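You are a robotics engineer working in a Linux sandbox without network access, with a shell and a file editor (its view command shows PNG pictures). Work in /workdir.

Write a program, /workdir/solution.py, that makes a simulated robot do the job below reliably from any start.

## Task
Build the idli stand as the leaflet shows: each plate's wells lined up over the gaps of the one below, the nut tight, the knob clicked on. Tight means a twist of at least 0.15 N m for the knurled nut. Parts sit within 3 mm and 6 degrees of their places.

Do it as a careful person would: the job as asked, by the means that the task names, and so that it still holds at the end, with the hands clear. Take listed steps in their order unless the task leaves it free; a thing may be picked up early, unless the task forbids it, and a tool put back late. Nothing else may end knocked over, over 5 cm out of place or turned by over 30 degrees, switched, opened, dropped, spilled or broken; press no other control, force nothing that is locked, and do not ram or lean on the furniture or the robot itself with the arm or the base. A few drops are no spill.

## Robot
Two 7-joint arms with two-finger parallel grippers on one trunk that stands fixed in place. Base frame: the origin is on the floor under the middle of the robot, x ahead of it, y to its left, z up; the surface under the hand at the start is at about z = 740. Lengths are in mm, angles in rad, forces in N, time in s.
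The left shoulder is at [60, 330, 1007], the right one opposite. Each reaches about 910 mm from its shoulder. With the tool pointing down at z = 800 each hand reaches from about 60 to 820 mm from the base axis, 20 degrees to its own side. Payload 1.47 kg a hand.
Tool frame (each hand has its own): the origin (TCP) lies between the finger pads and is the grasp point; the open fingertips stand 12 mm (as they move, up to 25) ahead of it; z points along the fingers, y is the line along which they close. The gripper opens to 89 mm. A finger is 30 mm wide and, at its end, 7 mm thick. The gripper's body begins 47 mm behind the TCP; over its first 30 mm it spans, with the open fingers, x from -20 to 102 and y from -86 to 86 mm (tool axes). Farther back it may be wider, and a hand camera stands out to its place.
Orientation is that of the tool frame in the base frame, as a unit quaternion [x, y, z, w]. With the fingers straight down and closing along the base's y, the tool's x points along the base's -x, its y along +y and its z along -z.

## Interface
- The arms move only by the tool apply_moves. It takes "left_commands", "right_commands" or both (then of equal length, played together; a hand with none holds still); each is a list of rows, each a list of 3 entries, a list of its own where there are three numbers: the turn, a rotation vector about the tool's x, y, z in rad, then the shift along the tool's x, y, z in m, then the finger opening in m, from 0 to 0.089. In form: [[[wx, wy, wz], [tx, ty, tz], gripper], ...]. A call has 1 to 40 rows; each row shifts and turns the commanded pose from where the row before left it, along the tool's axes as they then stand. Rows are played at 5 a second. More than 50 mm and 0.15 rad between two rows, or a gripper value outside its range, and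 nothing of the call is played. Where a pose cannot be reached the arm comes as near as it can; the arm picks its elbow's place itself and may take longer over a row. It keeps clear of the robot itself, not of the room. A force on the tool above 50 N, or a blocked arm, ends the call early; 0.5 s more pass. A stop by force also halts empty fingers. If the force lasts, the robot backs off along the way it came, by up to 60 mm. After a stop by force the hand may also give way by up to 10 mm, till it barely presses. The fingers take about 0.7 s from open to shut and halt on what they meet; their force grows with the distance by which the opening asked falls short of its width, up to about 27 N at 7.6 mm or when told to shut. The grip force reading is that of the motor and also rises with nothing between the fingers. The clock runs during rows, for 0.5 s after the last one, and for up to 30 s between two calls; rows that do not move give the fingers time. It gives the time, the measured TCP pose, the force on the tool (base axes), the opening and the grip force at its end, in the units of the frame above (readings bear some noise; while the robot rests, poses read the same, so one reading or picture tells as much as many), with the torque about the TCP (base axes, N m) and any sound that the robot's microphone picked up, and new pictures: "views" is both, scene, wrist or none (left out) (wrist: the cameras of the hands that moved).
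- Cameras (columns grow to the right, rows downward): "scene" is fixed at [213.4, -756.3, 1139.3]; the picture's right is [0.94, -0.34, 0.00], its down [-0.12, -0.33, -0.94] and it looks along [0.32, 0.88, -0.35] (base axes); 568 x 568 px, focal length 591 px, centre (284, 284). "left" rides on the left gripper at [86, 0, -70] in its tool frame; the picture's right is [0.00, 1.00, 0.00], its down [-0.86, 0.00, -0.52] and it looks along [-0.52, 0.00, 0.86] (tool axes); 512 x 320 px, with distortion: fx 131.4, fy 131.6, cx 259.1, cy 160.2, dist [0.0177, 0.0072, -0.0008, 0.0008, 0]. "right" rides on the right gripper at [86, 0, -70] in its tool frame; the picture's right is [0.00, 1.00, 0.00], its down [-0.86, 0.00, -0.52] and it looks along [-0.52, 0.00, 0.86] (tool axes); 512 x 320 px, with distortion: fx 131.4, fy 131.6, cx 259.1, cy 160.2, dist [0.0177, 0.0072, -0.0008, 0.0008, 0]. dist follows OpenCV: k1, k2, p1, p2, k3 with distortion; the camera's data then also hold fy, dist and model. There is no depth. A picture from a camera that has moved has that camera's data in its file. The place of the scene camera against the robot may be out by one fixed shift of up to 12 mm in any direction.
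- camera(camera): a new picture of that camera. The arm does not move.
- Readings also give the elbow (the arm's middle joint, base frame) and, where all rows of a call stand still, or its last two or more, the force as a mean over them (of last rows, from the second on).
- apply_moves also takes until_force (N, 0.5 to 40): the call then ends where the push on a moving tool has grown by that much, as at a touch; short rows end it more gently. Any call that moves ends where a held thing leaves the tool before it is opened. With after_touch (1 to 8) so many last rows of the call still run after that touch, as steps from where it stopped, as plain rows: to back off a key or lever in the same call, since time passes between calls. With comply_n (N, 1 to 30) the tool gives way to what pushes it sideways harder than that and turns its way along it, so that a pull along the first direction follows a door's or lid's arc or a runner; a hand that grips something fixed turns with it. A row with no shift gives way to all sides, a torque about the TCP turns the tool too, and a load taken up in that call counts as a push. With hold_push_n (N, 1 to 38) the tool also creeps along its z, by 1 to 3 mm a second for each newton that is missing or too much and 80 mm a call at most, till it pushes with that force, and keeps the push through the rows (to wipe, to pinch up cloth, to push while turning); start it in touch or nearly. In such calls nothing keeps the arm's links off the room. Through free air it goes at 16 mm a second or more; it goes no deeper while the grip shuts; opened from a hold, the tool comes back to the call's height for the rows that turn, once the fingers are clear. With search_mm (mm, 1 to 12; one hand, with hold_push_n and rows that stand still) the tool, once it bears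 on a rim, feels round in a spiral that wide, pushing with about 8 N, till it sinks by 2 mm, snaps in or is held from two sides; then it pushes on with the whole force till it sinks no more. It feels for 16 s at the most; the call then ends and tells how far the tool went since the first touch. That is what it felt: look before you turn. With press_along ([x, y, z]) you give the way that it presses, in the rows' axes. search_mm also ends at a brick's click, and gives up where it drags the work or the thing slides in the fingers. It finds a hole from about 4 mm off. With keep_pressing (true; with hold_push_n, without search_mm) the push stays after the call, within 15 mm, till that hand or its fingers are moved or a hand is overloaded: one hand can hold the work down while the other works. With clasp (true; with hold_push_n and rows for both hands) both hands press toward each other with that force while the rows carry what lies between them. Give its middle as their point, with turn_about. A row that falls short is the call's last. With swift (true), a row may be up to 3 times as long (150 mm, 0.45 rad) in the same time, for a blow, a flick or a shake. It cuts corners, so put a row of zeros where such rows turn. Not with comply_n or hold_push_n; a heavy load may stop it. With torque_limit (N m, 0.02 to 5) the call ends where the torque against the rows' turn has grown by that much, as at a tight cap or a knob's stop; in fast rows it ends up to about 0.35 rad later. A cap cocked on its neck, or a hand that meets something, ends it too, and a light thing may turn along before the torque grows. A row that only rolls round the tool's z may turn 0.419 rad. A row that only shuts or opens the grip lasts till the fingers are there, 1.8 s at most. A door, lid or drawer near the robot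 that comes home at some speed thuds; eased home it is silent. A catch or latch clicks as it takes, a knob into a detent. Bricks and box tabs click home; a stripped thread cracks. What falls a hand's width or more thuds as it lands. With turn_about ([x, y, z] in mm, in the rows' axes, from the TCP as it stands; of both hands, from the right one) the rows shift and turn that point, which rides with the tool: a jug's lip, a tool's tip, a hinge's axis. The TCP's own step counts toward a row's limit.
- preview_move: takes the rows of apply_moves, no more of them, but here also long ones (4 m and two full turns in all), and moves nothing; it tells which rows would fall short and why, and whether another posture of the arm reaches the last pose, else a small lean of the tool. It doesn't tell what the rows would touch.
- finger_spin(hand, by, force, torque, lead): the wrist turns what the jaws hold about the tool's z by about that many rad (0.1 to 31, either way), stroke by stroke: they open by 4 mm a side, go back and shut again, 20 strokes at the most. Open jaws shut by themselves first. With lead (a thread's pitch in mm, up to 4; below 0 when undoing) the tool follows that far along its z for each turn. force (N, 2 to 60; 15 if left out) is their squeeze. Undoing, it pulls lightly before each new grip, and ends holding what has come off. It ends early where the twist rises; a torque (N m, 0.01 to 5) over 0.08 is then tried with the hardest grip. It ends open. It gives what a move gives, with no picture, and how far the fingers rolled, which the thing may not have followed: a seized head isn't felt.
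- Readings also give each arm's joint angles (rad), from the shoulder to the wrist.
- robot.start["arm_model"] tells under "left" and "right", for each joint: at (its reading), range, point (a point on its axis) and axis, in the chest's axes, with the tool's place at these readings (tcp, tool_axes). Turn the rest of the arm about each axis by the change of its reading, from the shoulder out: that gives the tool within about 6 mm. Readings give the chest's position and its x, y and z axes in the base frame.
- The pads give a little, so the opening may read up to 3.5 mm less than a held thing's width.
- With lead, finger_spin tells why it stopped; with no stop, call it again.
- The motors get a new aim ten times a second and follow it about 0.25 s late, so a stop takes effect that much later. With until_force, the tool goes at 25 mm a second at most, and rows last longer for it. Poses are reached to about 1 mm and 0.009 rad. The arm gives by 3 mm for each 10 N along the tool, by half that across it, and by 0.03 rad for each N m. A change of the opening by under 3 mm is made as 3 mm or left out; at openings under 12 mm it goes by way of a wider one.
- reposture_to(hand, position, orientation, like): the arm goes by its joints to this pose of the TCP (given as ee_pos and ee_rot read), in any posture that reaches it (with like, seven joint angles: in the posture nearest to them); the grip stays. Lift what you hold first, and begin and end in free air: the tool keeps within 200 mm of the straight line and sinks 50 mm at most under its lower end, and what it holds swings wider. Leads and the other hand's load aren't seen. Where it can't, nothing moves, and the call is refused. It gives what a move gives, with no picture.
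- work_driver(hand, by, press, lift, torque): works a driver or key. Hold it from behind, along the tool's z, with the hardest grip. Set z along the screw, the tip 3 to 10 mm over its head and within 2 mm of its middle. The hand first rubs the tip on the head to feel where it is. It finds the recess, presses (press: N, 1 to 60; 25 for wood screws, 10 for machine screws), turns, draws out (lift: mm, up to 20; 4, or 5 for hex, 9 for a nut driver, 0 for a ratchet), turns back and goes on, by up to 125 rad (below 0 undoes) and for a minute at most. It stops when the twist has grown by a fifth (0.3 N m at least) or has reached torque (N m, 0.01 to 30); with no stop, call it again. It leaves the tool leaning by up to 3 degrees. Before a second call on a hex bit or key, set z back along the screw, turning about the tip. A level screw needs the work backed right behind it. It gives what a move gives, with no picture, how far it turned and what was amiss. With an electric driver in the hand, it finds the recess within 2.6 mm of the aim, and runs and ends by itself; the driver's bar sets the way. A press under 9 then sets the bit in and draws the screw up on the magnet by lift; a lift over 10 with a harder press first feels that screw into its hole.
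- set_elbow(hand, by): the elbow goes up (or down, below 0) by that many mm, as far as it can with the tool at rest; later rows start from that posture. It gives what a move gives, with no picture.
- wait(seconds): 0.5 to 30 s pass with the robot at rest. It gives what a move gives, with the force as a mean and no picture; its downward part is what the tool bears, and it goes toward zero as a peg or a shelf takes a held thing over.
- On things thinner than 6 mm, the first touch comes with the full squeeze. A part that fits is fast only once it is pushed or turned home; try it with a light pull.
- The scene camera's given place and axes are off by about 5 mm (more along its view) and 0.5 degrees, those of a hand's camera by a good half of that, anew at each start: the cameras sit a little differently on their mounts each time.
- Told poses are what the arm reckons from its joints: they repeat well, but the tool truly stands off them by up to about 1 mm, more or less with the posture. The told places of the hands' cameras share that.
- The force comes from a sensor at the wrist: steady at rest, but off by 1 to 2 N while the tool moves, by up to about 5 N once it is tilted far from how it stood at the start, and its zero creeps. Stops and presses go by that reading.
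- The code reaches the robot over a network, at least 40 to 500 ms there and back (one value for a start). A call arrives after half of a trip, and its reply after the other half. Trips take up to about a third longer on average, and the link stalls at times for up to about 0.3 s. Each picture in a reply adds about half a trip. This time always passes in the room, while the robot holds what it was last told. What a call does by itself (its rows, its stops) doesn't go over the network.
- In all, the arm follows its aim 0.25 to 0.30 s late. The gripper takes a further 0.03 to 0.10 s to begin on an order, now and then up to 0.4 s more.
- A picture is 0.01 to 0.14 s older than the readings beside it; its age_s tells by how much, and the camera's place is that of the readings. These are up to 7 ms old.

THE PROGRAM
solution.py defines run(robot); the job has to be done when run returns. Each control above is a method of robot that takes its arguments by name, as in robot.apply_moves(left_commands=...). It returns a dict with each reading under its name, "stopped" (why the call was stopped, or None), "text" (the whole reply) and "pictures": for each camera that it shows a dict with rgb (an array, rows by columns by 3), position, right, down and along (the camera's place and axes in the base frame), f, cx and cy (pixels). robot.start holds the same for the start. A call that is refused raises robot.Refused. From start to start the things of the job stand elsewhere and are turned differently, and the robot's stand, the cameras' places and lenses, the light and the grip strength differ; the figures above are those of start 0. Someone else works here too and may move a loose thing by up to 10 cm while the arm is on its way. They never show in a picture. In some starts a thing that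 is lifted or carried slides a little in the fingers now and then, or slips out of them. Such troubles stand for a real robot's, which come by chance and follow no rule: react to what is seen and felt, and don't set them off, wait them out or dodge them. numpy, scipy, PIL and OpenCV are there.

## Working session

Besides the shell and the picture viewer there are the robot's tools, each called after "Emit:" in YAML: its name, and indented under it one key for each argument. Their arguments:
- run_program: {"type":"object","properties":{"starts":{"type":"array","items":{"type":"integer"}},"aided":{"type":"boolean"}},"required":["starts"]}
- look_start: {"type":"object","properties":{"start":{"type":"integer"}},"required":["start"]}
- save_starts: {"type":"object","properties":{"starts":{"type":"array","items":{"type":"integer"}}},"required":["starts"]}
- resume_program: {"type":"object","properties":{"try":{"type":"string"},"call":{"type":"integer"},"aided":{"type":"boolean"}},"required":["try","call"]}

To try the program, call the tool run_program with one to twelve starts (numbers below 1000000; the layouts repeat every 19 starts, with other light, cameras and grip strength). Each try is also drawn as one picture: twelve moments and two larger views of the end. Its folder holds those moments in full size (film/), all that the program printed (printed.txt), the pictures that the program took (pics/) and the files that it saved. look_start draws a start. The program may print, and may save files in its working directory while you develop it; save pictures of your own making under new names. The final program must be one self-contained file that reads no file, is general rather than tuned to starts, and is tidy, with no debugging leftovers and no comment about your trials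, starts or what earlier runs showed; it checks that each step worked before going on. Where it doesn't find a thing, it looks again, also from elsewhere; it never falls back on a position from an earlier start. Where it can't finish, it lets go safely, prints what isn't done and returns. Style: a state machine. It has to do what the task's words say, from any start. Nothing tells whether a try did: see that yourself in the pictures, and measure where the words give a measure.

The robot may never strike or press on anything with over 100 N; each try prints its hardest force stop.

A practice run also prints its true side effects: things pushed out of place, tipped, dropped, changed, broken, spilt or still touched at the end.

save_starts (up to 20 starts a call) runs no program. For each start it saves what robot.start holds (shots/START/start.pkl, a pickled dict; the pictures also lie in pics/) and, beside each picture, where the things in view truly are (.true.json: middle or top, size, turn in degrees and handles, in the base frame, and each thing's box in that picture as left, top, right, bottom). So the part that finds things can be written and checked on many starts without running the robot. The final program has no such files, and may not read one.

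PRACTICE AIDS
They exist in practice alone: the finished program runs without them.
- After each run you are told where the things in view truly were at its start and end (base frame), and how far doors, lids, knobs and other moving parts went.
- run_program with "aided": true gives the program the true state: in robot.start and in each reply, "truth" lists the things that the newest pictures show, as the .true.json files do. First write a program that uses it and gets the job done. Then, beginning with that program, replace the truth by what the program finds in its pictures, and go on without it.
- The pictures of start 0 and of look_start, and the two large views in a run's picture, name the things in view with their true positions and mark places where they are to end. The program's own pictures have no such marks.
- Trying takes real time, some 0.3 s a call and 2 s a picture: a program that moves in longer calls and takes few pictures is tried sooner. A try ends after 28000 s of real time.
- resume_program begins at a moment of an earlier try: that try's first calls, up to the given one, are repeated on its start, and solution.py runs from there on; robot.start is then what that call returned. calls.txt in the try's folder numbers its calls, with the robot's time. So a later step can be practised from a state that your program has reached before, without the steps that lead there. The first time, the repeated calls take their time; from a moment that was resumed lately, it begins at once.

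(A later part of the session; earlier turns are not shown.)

```bash
cd /workdir/dev; cat m5_job.py
```

```text
# --------------------------------------------------------------------------------------- job

# Where each hand looks down from: x, y from the table's middle to its own side, turn of its facing, lean.
TABLE_MIDDLE_Y = 85.0
STATIONS = (((550, 190, 25, -15), (550, 390, 35, -20), (400, 300, 35, -25)),
            ((480, 110, 30, -20), (640, 330, 25, -15), (450, 470, 35, -25), (330, 220, 35, -25)),
            ((600, 250, 25, -10), (560, 500, 35, -15), (400, 130, 30, -25), (330, 400, 35, -25)))

# Where the rod is felt for, along the hand's facing and across it; the camera is least sure along it.
PROBES = sorted(((along, across) for along in np.arange(-4, 5) * 1.3 for across in (-1.3, 0, 1.3)
                 if abs(along) < 3 or not across), key=lambda probe: np.hypot(probe[0], 1.6 * probe[1]))

THREAD_PITCH = 1.25
TIGHT = 0.20                # N m; the nut is turned till the wrist feels this, well over what is asked
SURE = 0.42                 # the least share of an outline that a picture must show
MOST_TROUBLES = 8           # for one part


class State(Enum):
    SURVEY = auto()
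    CHOOSE = auto()
    APPROACH = auto()
    GRASP = auto()
    CARRY = auto()
    THREAD = auto()
    SEAT = auto()
    REGRIP = auto()
    CLICK = auto()
    RELEASE = auto()
    SCREW = auto()
    TIGHTEN = auto()
    SET_DOWN = auto()
    RECOVER = auto()
    FINISH = auto()


class Job:
    """The state machine.  Each state is a method that does one step, checks it and names the next state."""

    def __init__(self, robot):
        self.robot, self.world = robot, World()
        self.arms = [Arm(robot, side) for side in SIDES]
        self.planner = Planner(self.world, self.arms)
        self.state, self.arm = State.SURVEY, self.arms[0]
        self.pick = self.hold = self.seat_pose = self.free_force = self.failed = None
        self.surveys = self.troubles = self.misses = 0

    def run(self):
        while self.state is not State.FINISH:
            try:
                self.state = getattr(self, self.state.name.lower())()
            except (Trouble, self.robot.Refused) as trouble:
                print(f"{self.state.name.lower()}: {trouble}")
                self.troubles, self.failed = self.troubles + 1, self.state
                self.state = State.RECOVER if self.troubles < MOST_TROUBLES else State.FINISH
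        self.finish()

    def again(self, state, most, trouble):
        """Goes back to a state for another try, unless there have been too many."""
        self.misses += 1
        if self.misses > most:
            raise Trouble(trouble)
        return state

    @property
    def kind(self):
        return self.pick.part.kind

    @property
    def held(self):
        """The pose of the part in the hand."""
        return self.arm.pose @ self.hold

    @property
    def on_rod(self):
        """Whether the part that is or just was in the hand stands over the rod's axis."""
        return self.hold is not None and np.linalg.norm((self.held - self.world.stand)[:2, 3]) < 8

    @property
    def side_force(self):
        return (self.arm.read("wrist_force") - self.free_force) * [1, 1, 0]

    # ---- moves that several states share

    def rise(self, arm):
        """Takes an empty hand out from among the things, up to travelling height."""
        if arm.aim[2, 3] < ROD_TOP + 50:
            arm.move(arm.aim @ shift(0, 0, -40), stride=12)
        stand = self.world.stand
        if stand is not None and np.linalg.norm((arm.aim - stand)[:2, 3]) < 220 and arm.aim[2, 3] < ROD_TOP + 75:
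            arm.move(moved(arm.aim, (ROD_TOP + 80 - arm.aim[2, 3]) * UP))
        if arm.aim[2, 3] < ROD_TOP + 75:
            arm.move(entry_above(arm.aim, arm.model.shoulder))

    def travel(self, arm, q):
        self.rise(arm)
        for route in self.planner.routes(arm, q):
            try:
                for posture in route:
                    arm.reposture(posture)
                return
            except self.robot.Refused:
                continue
        raise Trouble(f"the {arm.side} arm finds no free way")

    def park(self, arm):
        if not arm.parked:
            out = SIDES[arm.side]
            postures = arm.model.postures(shift(380, out * 480, 1050) @ hand_pose(out * 30 * DEG, 0), 3)
            self.travel(arm, min(postures, key=lambda q: arm.model.strain(q) + 0.1 * np.abs(q - arm.joints).max()))
            arm.parked = True

    def take_turn(self, arm, q):
        """Parks the other arm and brings this one to a posture."""
        for other in self.arms:
            if other is not arm:
                self.park(other)
        self.arm = arm
        self.travel(arm, q)

    def check_hold(self, view):
        """Learns how the part lies in the fingers."""
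        pose, _ = measure_held(self.kind, view.tool @ self.hold, view)
        self.hold = np.linalg.inv(view.tool) @ pose

    def tool_for(self, position, yaw=None):
        """The tool's pose that holds the part level at a position."""
        frame = levelled(self.arm.aim @ self.hold)
        if yaw is not None:
            frame = turn("z", wrap(yaw - yaw_of(frame), WELL_PITCH)) @ frame
        return placed(frame, position) @ np.linalg.inv(self.hold)

    def wanted_yaw(self):
        """For a plate, the yaw that puts its wells over the gaps of the one below."""
        return yaw_of(self.world.stand) + WELL_PITCH / 2 if self.kind is PLATE and self.world.stack else None

    def feel_down(self, z, force, stride):
        """Lowers the held part's origin toward a height; tells whether something stopped it."""
        drop = self.held[2, 3] - z
        return drop > 0 and self.arm.feel(moved(self.arm.aim, -drop * UP), force, stride)

    def bring_over(self, goals):
        """Carries the part to the start of its way down to the first goal that it can reach; gives that way."""
        arm = self.arm
        for goal in goals:
            carry = self.planner.carry(arm, arm.joints, self.pick.part, arm.aim, self.hold, goal, {})
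            if carry:
                arm.move(*carry.keys, stride=22)
                return carry.way_down
        raise Trouble(f"the {self.kind.name} cannot be brought to its place as it is held")

    # ---- states

    def survey(self):
        """Looks over the table with both hands, from other places each time."""
        views = []
        for arm in self.arms:
            own = [arm.view()] if self.surveys == 0 and arm.reply is self.robot.start else []
            for x, y, facing, lean in STATIONS[self.surveys % len(STATIONS)]:
                out = SIDES[arm.side]
                position = np.array([x, TABLE_MIDDLE_Y + out * y, TRAVEL_Z])
                tool = hand_pose(bearing(position - arm.model.shoulder) + out * facing * DEG, lean * DEG)
                postures = arm.model.postures(placed(tool, position), 4)
                if postures:
                    self.take_turn(arm, min(postures, key=lambda q: np.abs(q - arm.joints).max()))
                    own.append(arm.look())
            if arm.mount is MOUNT:
                arm.mount = calibrate(own)
            for view in own:
                view.pose = view.tool @ arm.mount
            views += own
        self.surveys, self.failed = self.surveys + 1, None
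        self.world.update(views)
        if self.world.stand is None or self.world.leaflet is None and self.surveys < len(STATIONS):
            raise Trouble("the stand or the leaflet is not to be seen")
        return State.CHOOSE

    def choose(self):
        """Settles on the next part, the arm and the grasp."""
        stack = self.world.stack
        if NUT in stack and not self.world.nut_tight:
            return State.SCREW
        if len(stack) == len(STEPS):
            return State.FINISH
        pick = self.planner.choose(STEPS[len(stack)], self.arm)
        if pick is None:
            raise Trouble(f"no {STEPS[len(stack)].name} is in sight and in reach")
        self.pick = pick
        return State.APPROACH

    def approach(self):
        """Comes down over the part and measures it in three pictures."""
        pick = self.pick
        arm, part = pick.arm, pick.part
        planned = self.planner.grasp_cost(part, pick.grasp, pick.skew)
        self.take_turn(arm, pick.postures[0])
        arm.gap = part.kind.width + PLAY
        first, second, _ = looks_before(pick.grasp, pick.skew)
        views = [arm.look(entry_above(first, arm.model.shoulder), first), arm.look(second)]
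        for last in (False, True):
            pose, shown = measure_part(part, views)
            if shown.mean() < SURE or shown[-1] < min(SURE, shown[0] - 0.15):
                part.doubt += 0.3
                raise Trouble(f"the {part.kind.name} is not where it was seen")
            frame = pick.grasp @ pick.hold
            if part.kind is PLATE:
                frame = pose @ turn("z", np.rint(bearing(pose[:3, :3].T @ frame[:3, 0]) / WELL_PITCH) * WELL_PITCH)
            else:
                axis = pose[:3, 2] * (np.sign(pose[:3, 2] @ frame[:3, 2]) if part.kind in (SPACER, NUT) else 1)
                frame = swing(frame[:3, 2], axis) @ frame
                frame = placed(frame, Part(part.kind, pose).middle - axis * part.kind.length / 2)
            part.pose, part.measured = pose, True
            grasp = frame @ np.linalg.inv(pick.hold)
            distance, angle = apart(grasp, pick.grasp)
            if distance > 20 or angle > 12 * DEG or self.planner.grasp_cost(part, grasp, pick.skew) > planned + 0.7:
                return self.again(State.CHOOSE, 4, f"the {part.kind.name} lies awkwardly")
            pick.grasp = grasp
            if not last:
                views.append(arm.look(looks_before(grasp, pick.skew)[2]))
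        return State.GRASP

    def grasp(self):
        """Feels its way down, shuts the fingers and lifts the part."""
        arm, part, grasp = self.arm, self.pick.part, self.pick.grasp
        frame = grasp @ self.pick.hold
        if arm.feel(moved(grasp, 6 * UP), 4, 3.5) or arm.feel(grasp, 3, 1.5):
            if arm.pose[2, 3] > grasp[2, 3] + 3:
                part.blocked.append(facing_of(grasp))
                arm.move(moved(grasp, 30 * UP), stride=8)
                return self.again(State.CHOOSE, 4, f"something is in the way of the {part.kind.name}")
            arm.move(moved(arm.aim, UP))
        arm.take(part.kind)
        seen = np.linalg.inv(arm.pose) @ frame
        squared = swing(seen[:3, 2], unit(seen[:3, 2] * [1, 0, 1])) @ seen
        self.hold = placed(squared, seen[:3, 3] * [1, 0, 1])
        self.world.parts.remove(part)
        if part.kind.hang and tilt_of(part.pose) < 2.5 * DEG:
            self.world.spots.append(np.append(part.middle[:2], part.lowest))
        start, out = arm.aim, self.world.way_out(part)
        arm.move(moved(start, 4 * UP), moved(start, out + 10 * UP), stride=4)
        self.check_hold(arm.look(moved(start, out + LIFT * UP), stride=15))
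        self.misses = 0
        return State.CARRY if self.pick.goal.on_rod else State.SET_DOWN

    def carry(self):
        """Brings the part over the stand, and measures the rod and the hold in two pictures."""
        arm, world = self.arm, self.world
        goal = self.planner.rod_goal(self.kind)
        way = goal.way_down(self.tool_for(goal.position), arm.aim[:3, 3]) if self.on_rod else self.bring_over([goal])
        self.seat_pose = way[-1]
        views = [arm.look(pose) for pose in way[:2]]
        self.free_force, arm.heard = arm.read("wrist_force"), ""
        self.check_hold(views[-1])
        for view in views:
            outline = [ring(self.kind.radius + 1.5, z, 24) for z in (-self.kind.hang * (self.kind is HOOD), self.kind.length)]
            view.hide(apply(view.tool @ self.hold, np.vstack(outline + [ring(self.kind.radius - 12, -self.kind.hang, 24)])))
        stand, shown = world.measure_stand(world.stand, views, 3)
        if shown < SURE:
            raise Trouble("the stand is not where it was seen")
        world.stand = stand
        return State.THREAD

    def thread(self):
        """Feels for the rod's tip with the bore, by light touches."""
        arm = self.arm
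        ahead, side = heading(facing_of(arm.aim)), sideways(arm.aim)
        seen = self.world.stand[:3, 3] + ROD_TOP * UP
        untried, tried = [(arm.rod_offset + along) * ahead + across * side for along, across in PROBES], []
        arm.move(self.tool_for(seen + max(self.held[2, 3] - ROD_TOP, 20) * UP, self.wanted_yaw()))
        while untried and len(tried) < (len(PROBES) if self.misses else 9):
            offset = untried.pop(0)
            if any(np.linalg.norm(offset - old) < 0.6 for old in tried):
                continue
            tried.append(offset)
            self.seat_pose = self.tool_for(seen + offset + (self.world.rest_z(self.kind) - ROD_TOP) * UP, self.wanted_yaw())
            above = arm.home_in(moved(self.seat_pose, (ROD_TOP + 4 - self.world.rest_z(self.kind)) * UP))
            self.free_force = arm.read("wrist_force")
            touched = arm.feel(moved(above, -11 * UP), 2.2, 0.6)
            if not touched or self.held[2, 3] < ROD_TOP - 5:
                arm.rod_offset = np.clip((arm.rod_offset + offset @ ahead) / 2, -1.8, 0.8)
                return State.SEAT
            if np.linalg.norm(self.side_force) > 0.6:
                untried.insert(0, (self.held[:3, 3] - seen) * [1, 1, 0] + 1.1 * unit(self.side_force))
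            arm.move(moved(arm.aim, 5 * UP), stride=3)
        arm.move(moved(arm.aim, 15 * UP))
        return self.again(State.CARRY, 1, f"the {self.kind.name} does not find the rod")

    def seat(self):
        """Lowers the part along the rod till it rests, and checks its height and its turn."""
        arm, rest = self.arm, self.world.rest_z(self.kind)
        for n in range(10):
            stages = ((max(ROD_TOP - 36, rest + 6), 1.5), (rest + 6, 4.0), (rest - 5, 0.8))
            touched = any(self.feel_down(z, 3.5 + 0.25 * n, stride) for z, stride in stages)
            if self.kind.hang:
                self.check_hold(arm.look())
            wanted, height = self.wanted_yaw(), self.held[2, 3] - rest
            turned = wanted is not None and abs(wrap(wanted - yaw_of(self.held), WELL_PITCH)) > 2.5 * DEG
            if touched and abs(height) < (2.8 if self.kind.hang else 4.5) and not turned:
                self.seat_pose = arm.aim
                return State.CLICK if self.kind is KNOB else State.RELEASE
            arm.move(self.tool_for(self.held[:3, 3] + 3 * UP, wanted), stride=2)
            if np.linalg.norm(self.side_force) > 0.7:
                arm.move(moved(arm.aim, np.clip(self.side_force, -1.5, 1.5) + 0.5 * unit(self.side_force)))
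            if touched and height > 2.8:
                self.ease_down(5.5 + 0.4 * n, 1.3 + 0.1 * n)
        raise Trouble(f"the {self.kind.name} does not go down to its seat")

    def ease_down(self, depth, width):
        """Circles under a light push, so that a part that has caught on the rod slips on."""
        middle, turns = self.arm.aim, np.linspace(0, 1, 28)
        self.arm.play([moved(middle, width * np.sin(np.pi * t) * heading(8 * np.pi * t) - depth * min(6 * t, 1) * UP)
                       for t in turns])
        self.arm.move(moved(middle, min(self.arm.pose[2, 3] + 1 - middle[2, 3], 0) * UP), stride=2)

    def regrip(self):
        """Feels whether a part that has left the fingers lies on the rod, and takes it again."""
        arm, self.hold = self.arm, self.pick.hold
        above, caught = max(arm.aim[2, 3] - self.seat_pose[2, 3], 8), SHOULDER_Z - self.world.rest_z(self.kind)
        arm.move(moved(self.seat_pose, above * UP), stride=10)
        for height in (caught, 0) if 0 < caught < above + 3 else (0,):
            arm.feel(moved(self.seat_pose, height * UP), 3, 3)
            arm.grip(0)
            if arm.holds(self.kind):
                arm.load = self.kind
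                if self.kind is PLATE:
                    self.hold = np.linalg.inv(arm.pose) @ best_yaw(self.held, [arm.look()])
                arm.move(moved(arm.aim, 3 * UP), stride=2)
                return State.SEAT
            arm.grip(self.kind.width + PLAY)
        self.hold = None
        raise Trouble(f"the {self.kind.name} is not on the rod")

    def click(self):
        """Presses the knob till it is heard to snap; failing that, tries it with a pull."""
        arm = self.arm
        rest = arm.aim
        for force in (24, 30, 36):
            if "snap" in arm.heard:
                break
            arm.feel(moved(rest, -1.6 * force * UP), force, 1.0)
            arm.play(arm.steps([rest], 4))
        if "snap" not in arm.heard:
            arm.play(arm.steps([moved(rest, 6 * UP)], 1.0) + [moved(rest, 6 * UP)] * 3)
            fast = arm.read("wrist_force")[2] - self.free_force[2] < -3
            arm.play(arm.steps([rest], 2))
            if not fast:
                raise Trouble("the knob does not click on")
        return State.RELEASE

    def release(self):
        """Lets go, backs off and checks the stack in a picture."""
        arm, world, wanted, hold = self.arm, self.world, self.wanted_yaw(), self.hold
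        guess = turn("z", yaw_of(self.held) if self.kind is PLATE else yaw_of(world.stand))
        guess[:2, 3] = self.held[:2, 3]
        arm.grip(self.kind.width + PLAY)
        self.hold, world.stand = None, guess
        world.stack.append(self.kind)
        view = arm.look(arm.aim @ shift(0, 0, -12), arm.aim @ shift(0, 0, -60), stride=12)
        stand, shown = world.measure_stand(guess, [view], 1.5)
        if self.kind is PLATE and shown > SURE:
            if wanted is not None and abs(wrap(yaw_of(stand) - wanted, WELL_PITCH)) > 4 * DEG:
                world.stack.pop()
                world.stand, self.hold = placed(turn("z", wanted - WELL_PITCH / 2), guess[:3, 3]), hold
                return self.again(State.REGRIP, 3, "the plate keeps turning out of line")
            world.stand = placed(stand, guess[:3, 3])
        self.troubles = self.misses = 0
        if shown < SURE - 0.1:
            raise Trouble("the stack does not look as it should")
        return State.CHOOSE

    def screw(self):
        """Takes the nut from straight above and runs it down the thread."""
        world = self.world
        reach = finger_reach(NUT.width)
        options, balls = [], gripper_balls(NUT.width + PLAY)
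        for arm, facing in product(self.arms, FACINGS):
            tool = placed(hand_pose(facing, 0), world.stand[:3, 3] + (THREAD_START_Z + 3 + reach) * UP)
            path = [moved(tool, 70 * UP), tool]
            cost = crowding(self.planner.room(path, balls, []), 20) + 0.1 * (arm is not self.arm)
            options += [(cost + effort + 0.05 * abs(q[6]), arm, q, tool)
                        for effort, q, _ in self.planner.postures(arm, path)]
        if not options:
            raise Trouble("no arm reaches the nut from above")
        _, arm, q, tool = min(options, key=lambda option: option[0])
        self.take_turn(arm, q)
        arm.gap = NUT.width + PLAY
        stand, shown = world.measure_stand(world.stand, [arm.look(), arm.look(moved(tool, 35 * UP))], 3)
        if shown < SURE - 0.1:
            raise Trouble("the stand is not where it was seen")
        tool, world.stand = moved(tool, stand[:3, 3] - world.stand[:3, 3]), stand
        if arm.feel(arm.home_in(moved(tool, 16 * UP)) @ shift(0, 0, 16), 4, 2.5):
            raise Trouble("something is in the way of the nut")
        for _ in range(5):
            arm.spin(by=15, force=15, torque=0.18, lead=THREAD_PITCH)
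            if arm.reply["stopped"] or arm.pose[2, 3] - reach < world.seat_z - NUT.length + 0.5:
                return State.TIGHTEN
        raise Trouble("the nut does not come down")

    def tighten(self):
        """Turns the nut on in small steps, pressing down so that the stand does not turn with it."""
        arm, world = self.arm, self.world
        height = world.seat_z - NUT.length + 3 + finger_reach(NUT.width)
        start = placed(arm.aim, np.append(arm.aim[:2, 3], height))
        start = start @ turn("z", min(1.4 - arm.model.roll * arm.joints[6], 0))
        twists = [0.0, 0.0]
        for push in (3, 4, 5, 6, 8, 8, 8):
            arm.move(start)
            free = arm.read("moment")[2]
            arm.take(NUT)
            for angle in np.arange(1, 10) * 0.12:
                turned = start @ turn("z", angle)
                if not arm.play([turned @ shift(0, 0, min(push + 5 * angle, 9))] * 4):
                    break
                twists.append(arm.read("moment")[2] - free)
                world.nut_tight = min(twists[-2:]) > TIGHT
                if world.nut_tight:
                    break
            arm.play([turned])
            arm.grip(NUT.width + PLAY)
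            if world.nut_tight:
                self.troubles = 0
                return State.CHOOSE
        raise Trouble("the nut does not get tight")

    def set_down(self):
        """Puts the part in the hand on a free spot, from where it can be taken better."""
        arm, part, world = self.arm, self.pick.part, self.world
        goals = [] if self.pick.goal.on_rod else [self.pick.goal]
        home = Goal(part.kind, np.append(part.middle[:2], part.lowest) + world.way_out(part), FACINGS, False)
        way = self.bring_over(goals + self.planner.spot_goals(part) + [home])
        arm.move(*way[:-1], stride=20)
        arm.feel(moved(way[-1], -12 * UP), 2.5, 1.5)
        world.parts.append(Part(part.kind, self.held))
        self.let_go()
        return State.SURVEY if self.failed else State.CHOOSE

    def recover(self):
        """After a trouble: finds a part on the rod again, or frees the hand and looks anew."""
        arm, on_rod = self.arm, self.on_rod
        self.misses = 0
        if arm.load and self.hold is not None:
            if on_rod:
                arm.move(moved(arm.aim, max(ROD_TOP + 30 - self.held[2, 3], 0) * UP), stride=4)
            return State.SET_DOWN
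        if self.failed in (State.APPROACH, State.GRASP) and self.hold is None:
            self.pick.part.blocked.append(facing_of(self.pick.grasp))
        self.let_go()
        return State.REGRIP if on_rod else State.SURVEY

    def finish(self):
        """Lets go, takes the hands away and tells what is not done."""
        steps = [self.set_down] if self.arm.load and self.hold is not None and not self.on_rod else []
        steps += [self.let_go] + [partial(self.park, arm) for arm in sorted(self.arms, key=lambda arm: arm is not self.arm)]
        for step in steps:
            try:
                step()
            except (Trouble, self.robot.Refused) as trouble:
                print(f"finish: {trouble}")
        missing = [f"{kind.name} (step {n})" for n, kind in enumerate(STEPS, 1) if n > len(self.world.stack)]
        if NUT in self.world.stack and not self.world.nut_tight:
            missing.insert(0, "tightening the nut")
        print("Not done: " + ", ".join(missing) if missing else "The idli stand is built.")

    def let_go(self):
        self.hold = None
        if self.arm.gap == 0:
            self.arm.grip(min(max(self.arm.opening, self.kind.width) + PLAY, 89))
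```

```bash
cd /workdir/dev; cat m3_find.py m3_shape.py
```

```text
# ---------------------------------------------------------------------------- finding things

CELL = 2.5
MAP_X, MAP_Y = np.arange(200, 970, CELL), np.arange(-500, 760, CELL)


class Ground:
    """Maps of what lies at one height, fused from pictures taken from above.

    Colours are judged against the table's own green, which takes out each camera's cast."""

    def __init__(self, views, z):
        self.points = np.stack(np.meshgrid(MAP_X, MAP_Y, [z], indexing="ij"), -1)[:, :, 0]
        total, weights = 0.0, 1e-6
        for view in views:
            pixels = view.project(self.points)
            seen = sample(view.open, pixels) > 0.99
            if seen.sum() < 1000:
                continue
            red, green, blue = np.moveaxis(np.log(sample(view.rgb, pixels) + 12), -1, 0)
            tints = np.stack([red - green, blue - green, (red + green + blue) / 3], -1)
            shown = tints[seen]
            table = np.median(shown[shown[:, 0] <= np.percentile(shown[:, 0], 20)], 0)
            red, blue, light = np.moveaxis(tints - table, -1, 0)
            grey = 0.6 * red + 0.8 * blue
            layers = np.clip([(grey - 0.03) / 0.07 * (red < 0.4), (-grey - 0.1) / 0.15, (-light - 0.3) / 0.4,
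                              (red - blue - 0.3) / 0.1 * (np.abs(grey) < 0.14), (red - 0.38) / 0.1 * (grey > 0)], 0, 1)
            rays = np.moveaxis(self.points - view.eye, -1, 0)
            weight = seen * (300 / np.linalg.norm(rays, axis=0)) ** 6
            total, weights = total + weight * np.vstack([layers, rays / rays[2]]), weights + weight
        self.seen = np.pad((weights > 1e-3)[3:-3, 3:-3], 3).astype(np.float32)
        self.steel, self.brass, self.dark, wood, self.cloth, *self.sight = (total / weights).astype(np.float32)
        self.floor = np.where(self.mean(wood, 0, 8) > 0.45, BOARD_Z, TABLE_Z)

    def mean(self, layer, inner, outer, share=0.6):
        """A layer's mean over a ring round each cell; it fades where less than a share of that was seen."""
        cells = np.arange(-int(outer / CELL), int(outer / CELL) + 1)
        distance = CELL * np.hypot(cells[:, None], cells)
        kernel = ((distance >= inner) & (distance <= outer)).astype(np.float32)
        return (cv2.filter2D(layer * self.seen, -1, kernel)
                / np.maximum(cv2.filter2D(self.seen, -1, kernel), share * kernel.sum()))

    def blobs(self, score, least, apart):
        """The places where a score peaks, the best first."""
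        score, found = cv2.GaussianBlur(score, (0, 0), 0.8), []
        while score.max() > least:
            found.append(self.points[np.unravel_index(score.argmax(), score.shape)])
            score[np.linalg.norm(self.points - found[-1], axis=-1) < apart] = 0
        return found

    def discs(self, radius):
        return self.blobs(self.mean(self.steel, radius - 10, radius) - self.mean(self.steel, radius, radius + 10)
                          - (1 - self.mean(self.steel, 0, radius - 10)), 0.18, 30)

    def at(self, layer, points):
        cells = (np.asarray(points)[..., :2] - [MAP_X[0], MAP_Y[0]]) / CELL
        return ndimage.map_coordinates(layer, np.moveaxis(cells, -1, 0), order=0, mode="nearest")

    def standing(self, kind, place):
        """A small part that shows at a place of the map, upright on the table or on a board."""
        floor = np.median(self.at(self.floor, place + ring(kind.radius + 10, 0, 15)))
        sight = np.array([self.at(layer, [place])[0] for layer in self.sight])
        middle = place + sight * (floor + 0.65 * kind.length - place[2])
        return Part(kind, shift(*middle[:2], floor))


def find_leaflet(views):
    """The frame at the middle of the leaflet's lower edge, x to its back; None if not seen."""
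    ground, best = Ground(views, TABLE_Z + 3), (0.7, None)
    along = np.arange(-LEAFLET_WIDTH / 2, LEAFLET_WIDTH / 2, 2 * CELL)
    for yaw in np.arange(-20, 21) * DEG:
        kernel = np.zeros((101, 191), np.float32)
        for back, sign in ((6, 1), (12, 1), (-6, -1), (-12, -1)):
            cells = np.rint((back * heading(yaw) + along[:, None] * heading(yaw + np.pi / 2)) / CELL).astype(int)
            kernel[cells[:, 0] + 50, cells[:, 1] + 95] += sign / (2 * len(along))
        score = cv2.filter2D(ground.steel, -1, kernel, borderType=cv2.BORDER_REPLICATE)
        if score.max() > best[0]:
            best = score.max(), shift(*ground.points[np.unravel_index(score.argmax(), score.shape)]) @ turn("z", yaw)
    return best[1]


def near_views(views, point):
    """The three views that show a point best."""
    def worth(view):
        pixels = view.project(point + ring(25, 0, 8))
        return sample(view.open, pixels[None]).mean() / np.linalg.norm(view.eye - point) ** 2
    return sorted(views, key=worth)[-3:]


def best_yaw(pose, views, height=0.0):
    """A plate's frame, turned so that its wells lie on the most edges."""
    outline = (WELLS + STEAM_HOLES).raised(height)
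    return max(pose @ turn("z", np.arange(0, WELL_PITCH, 4 * DEG)),
               key=lambda turned: support(outline, turned, views, 1.5).mean())


def measure_disc(place, views):
    """The plate or the hood at a place, and the share of its outline that the pictures show."""
    views = near_views(views, place)
    spread = [3, 3, 2, 0.07, 0.07, 0]
    rim, shown = fit(PLAIN_PLATE, shift(*place), views, spread)
    for way in np.arange(4) * 90 * DEG:
        tipped = fit(PLAIN_PLATE, shift(*place + 10 * UP) @ turn("z", way) @ turn("y", 0.2), views, spread)
        rim, shown = tipped if tipped[1].mean() > shown.mean() + 0.04 else (rim, shown)
    plate, shown = fit(PLATE.shape, best_yaw(rim, views), views, [2, 2, 1, 0.03, 0.03, 0.04])
    if support(WELLS, plate, views).max() > 0.45:
        return Part(PLATE, plate), shown.mean()
    hood, shown = fit(HOOD.shape, shift(*place), views, [3, 3, 2, 0.05, 0.05, 0])
    return Part(HOOD, hood), shown.mean()


def find_discs(ground, views):
    """The plates and the hood; one that lies under another is to be left till later."""
    discs = []
    for disc, shown in sorted((measure_disc(place, views) for place in ground.discs(PLATE.radius)[:12]),
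                              key=lambda found: -found[1]):
        if shown > 0.3 and all(np.linalg.norm((disc.middle - other.middle)[:2]) > 15 for other in discs):
            disc.doubt = 3 * max(0.0, 0.5 - shown)
            discs.append(disc)
    for one, other in combinations(discs, 2):
        if np.linalg.norm((one.middle - other.middle)[:2]) < 2 * PLATE.radius - 12:
            min(one, other, key=lambda disc: disc.middle[2] + 30 * tilt_of(disc.pose)).doubt += 1.5
    return discs


def find_parts(ground, views, wanted):
    """The loose parts in pictures from above."""
    parts = find_discs(ground, views)
    spacers = ground.mean(ground.brass, 0, 8) - ground.mean(ground.brass, 15, 22)
    parts += [ground.standing(SPACER, place) for place in ground.blobs(spacers, 0.15, 18)]
    steel = ground.steel.copy()
    for part in parts:
        steel[np.linalg.norm((ground.points - part.middle)[..., :2], axis=-1) < part.kind.radius + 4] = 0
    bare = ground.mean(1 - np.maximum(steel, 2 * ground.cloth), 24, 32, 0.9)
    score = ground.mean(steel, 0, 12) - 2.5 * (1 - bare)
    places = ground.blobs(score, 0.35, 32)[:5] if KNOB in wanted else []
    darkness = [ground.at(ground.dark, place + ring(7, 0, 12)).mean() for place in places]
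    black = np.clip(sum(darkness[:2]) / 2, 0.12, 0.45) if NUT in wanted else -1
    for place, dark in zip(places, darkness):
        parts.append(ground.standing(KNOB if dark > black else NUT, place))
        parts[-1].doubt = 2 * max(0.0, 0.7 - ground.at(score, [place])[0])
    return parts


def about_middle(kind, rotation):
    return shift(0, 0, kind.length / 2) @ rotation @ shift(0, 0, -kind.length / 2)


def measure_part(part, views):
    """A part's pose from close pictures, and the share of its outline that each of them shows."""
    kind = part.kind
    if kind.hang:
        pose, _ = fit(kind.shape, part.pose, views, [3, 3, 4, 0.05, 0.05, 0.03 * (kind is PLATE)])
        return fit(kind.shape, pose, views, [1.5, 1.5, 2, 0.03, 0.03, 0.02 * (kind is PLATE)])
    if part.measured:
        return fit(kind.shape, part.pose, views, [2, 2, 2, *[0.05 * (tilt_of(part.pose) > 0)] * 2, 0])
    upright, _ = best_fit(fit(kind.shape, moved(levelled(part.pose), offset), views, [4, 4, 3, 0, 0, 0])
                          for offset in np.vstack([np.outer((0, -9, 9), UP), ring(10, 0, 4)]))
    upright = fit(kind.shape, upright, views, [2, 2, 2, 0, 0, 0])
    tips = [turn("z", way) @ turn("y", tilt * DEG) for tilt, count in ((16, 6), (40, 8), (65, 10), (90, 12))
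            for way in np.arange(count) * 2 * np.pi / count]
    fits = [fit(kind.shape, upright[0] @ about_middle(kind, tip), views, [3, 3, 3, 0.12, 0.12, 0]) for tip in tips]
    fits.sort(key=lambda found: -found[1].mean())
    pose, shown = best_fit(fits[:1] + [fit(kind.shape, pose, views, [2, 2, 2, 0.15, 0.15, 0]) for pose, _ in fits[:5]])
    return (pose, shown) if tilt_of(pose) > 8 * DEG and shown.mean() > upright[1].mean() + 0.03 else upright


def measure_held(kind, expected, view):
    """Where a part lies in the fingers, and the share of its outline that the picture shows there.

    The camera sees a small part from the side, so it tells no more than its height."""
    if not kind.hang:
        return fit(kind.shape, expected, [view], [0, 0, 2, 0, 0, 0])
    spin = 0.05 * (kind is PLATE)
    closing = expected[:3, :3].T @ view.tool[:3, 1]
    steady = fit(kind.shape, expected, [view], [0, 0, 0.7, 0, 0, spin])
    spread = [3, 3, 3, 0.06, 0.06, spin] if kind is PLATE else [3, 0.3, 3, 0.005, 0.06, 0]
    slid = best_fit(fit(kind.shape, expected @ about_middle(kind, twist(np.r_[0, 0, 0, angle * closing])), [view], spread)
                    for angle in np.arange(-16, 17, 8) * DEG)
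    return slid if slid[1][0] > steady[1][0] + 0.12 else steady


# ------------------------------------------------------------------------------------- parts

@dataclass(frozen=True)
class Shape:
    """A solid round the z axis, as far as it makes edges in a picture."""
    cylinders: tuple = ()       # (radius, bottom, top)
    circles: tuple = ()         # (distance from the axis, direction, z, radius) of holes and wells
    beads: tuple = ()           # (radius, z, half the thickness) of rolled rims

    def __add__(self, other):
        return Shape(self.cylinders + other.cylinders, self.circles + other.circles, self.beads + other.beads)

    def raised(self, height):
        return Shape(tuple((radius, bottom + height, top + height) for radius, bottom, top in self.cylinders),
                     tuple((far, way, z + height, radius) for far, way, z, radius in self.circles),
                     tuple((radius, z + height, half) for radius, z, half in self.beads))

    def hides(self, points, eye):
        rays = eye - points
        nearest = -(points[:, :2] * rays[:, :2]).sum(1) / np.maximum((rays[:, :2] ** 2).sum(1), 1e-9)
        hidden = np.zeros(len(points), bool)
        for radius, bottom, top in self.cylinders:
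            faces = np.array([[bottom + 0.1], [top - 0.1]])
            enter, leave = np.sort(np.clip((faces - points[:, 2]) / (rays[:, 2] + 1e-9), 0, 1), 0)
            passing = points + np.clip(nearest, enter, leave)[:, None] * rays
            hidden |= (leave > enter) & (np.hypot(passing[:, 0], passing[:, 1]) < radius - 0.05)
        return hidden

    def __call__(self, eye):
        """Points of the edges that an eye sees, and their directions."""
        spacing = max(np.linalg.norm(eye) / 100, 1.0)

        def circle(radius, z):
            points = ring(radius, z, int(np.clip(5 * radius / spacing, 8, 120)))
            return points, unit(np.cross(UP, points))

        pieces = []
        for radius, bottom, top in self.cylinders:
            pieces += [circle(radius, z) for z in ((top,) if top - bottom < 1 else (bottom, top))]
            if top - bottom > 4:
                spread = np.arccos(radius / max(np.hypot(*eye[:2]), radius))
                sides = turn("z", np.arctan2(eye[1], eye[0]) + np.array([spread, -spread]))
                pieces.append(segments(apply(sides, [(radius, 0, bottom + 1.5), (radius, 0, top - 1.5)]), spacing))
        for distance, direction, z, radius in self.circles:
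            points, tangents = circle(radius, z)
            pieces.append((points + distance * heading(direction), tangents))
        for radius, z, half in self.beads:
            points, tangents = circle(radius, z)
            pieces.append((points + half * np.sign(eye[2] - z) * unit(np.cross(tangents, eye - points)), tangents))
        points, tangents = map(np.vstack, zip(*pieces))
        seen = ~self.hides(points, eye)
        return points[seen], tangents[seen]


@dataclass(frozen=True)
class Kind:
    """The measures of one sort of part."""
    name: str
    radius: float       # of its widest outline
    width: float        # where the fingers take it
    length: float       # of the bore
    hang: float         # how far it reaches below the bore
    grip_z: float       # where the fingertips end
    shape: Shape


WELL_PITCH = 120 * DEG
WELLS = Shape(circles=tuple((40.3, k * WELL_PITCH, 1.25, 25.5) for k in range(3)))
STEAM_HOLES = Shape(circles=tuple((far, (k + 0.5) * WELL_PITCH + aside * DEG, 1.25, 2.4) for k in range(3)
                                  for far, aside in ((41.8, 0), (55.3, 8.3), (55.3, -8.3))))
PLAIN_PLATE = Shape(((10.1, 1.25, 11.0),), ((0, 0, 11.0, 4.4),), ((69.8, 0.9, 1.0),))
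FOOT = Shape(((FOOT_RADIUS, TABLE_Z + 3.5, TABLE_Z + 4), (10.0, BOSS_Z - 10, BOSS_Z)))

PLATE = Kind("plate", 71.0, 20.0, 11.0, 9.0, 3.0, PLAIN_PLATE + WELLS + STEAM_HOLES)
HOOD = Kind("hood", 71.0, 20.0, 11.0, 9.0, 4.0, Shape(((70.6, -8.5, -8.0), (10.2, 2.0, 10.7)), ((0, 0, 10.7, 4.2),)))
SPACER = Kind("spacer", 10.0, 20.0, 13.0, 0.0, 2.0, Shape(((9.85, 0.2, 12.8),), ((0, 0, 12.8, 4.4), (0, 0, 0.2, 4.4))))
NUT = Kind("nut", 14.0, 28.0, 12.0, 0.0, 2.5, Shape(((13.8, 0.3, 11.7),), ((0, 0, 11.7, 3.9), (0, 0, 0.3, 3.9))))
KNOB = Kind("knob", 17.0, 34.0, 31.0, 0.0, 15.0, Shape(((9.3, 0.0, 17.0), (16.5, 17.0, 28.5))))
STEPS = (PLATE, SPACER) * 5 + (HOOD, NUT, KNOB)
THREAD_START_Z = ROD_TOP - 20           # where the nut rests before it is turned
SHOULDER_Z = ROD_TOP - 31               # where the rod gets thicker, and a part may catch
KNOB_REST_Z = ROD_TOP - 10.6            # where the knob rests before it is pressed


@dataclass(eq=False)
class Part:
    kind: Kind
    pose: np.ndarray
    measured: bool = False                          # from close by
    doubt: float = 0.0                              # that it is what it seemed from above
    blocked: list = field(default_factory=list)     # facings in which taking it failed

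    @property
    def middle(self):
        return apply(self.pose, [[0, 0, self.kind.length / 2]])[0]

    @property
    def lowest(self):
        rims = [ring(40, -self.kind.hang, 16)] if self.kind.hang else [
            ring(radius, z, 16) for radius, *ends in self.kind.shape.cylinders for z in ends]
        return apply(self.pose, np.vstack(rims))[:, 2].min()

    def pillars(self):
        """Upright cylinders (x, y, radius, top) that hold the part."""
        kind, (x, y, z), slope = self.kind, self.middle, np.sin(tilt_of(self.pose))
        if kind.hang:
            return [(x, y, kind.radius + 1, z + kind.radius * slope), (x, y, 12, z + kind.length / 2 + 2)]
        return [(x, y, kind.radius + 1 + 2 * slope, z + kind.length / 2 + 1 + 5 * slope)]
```

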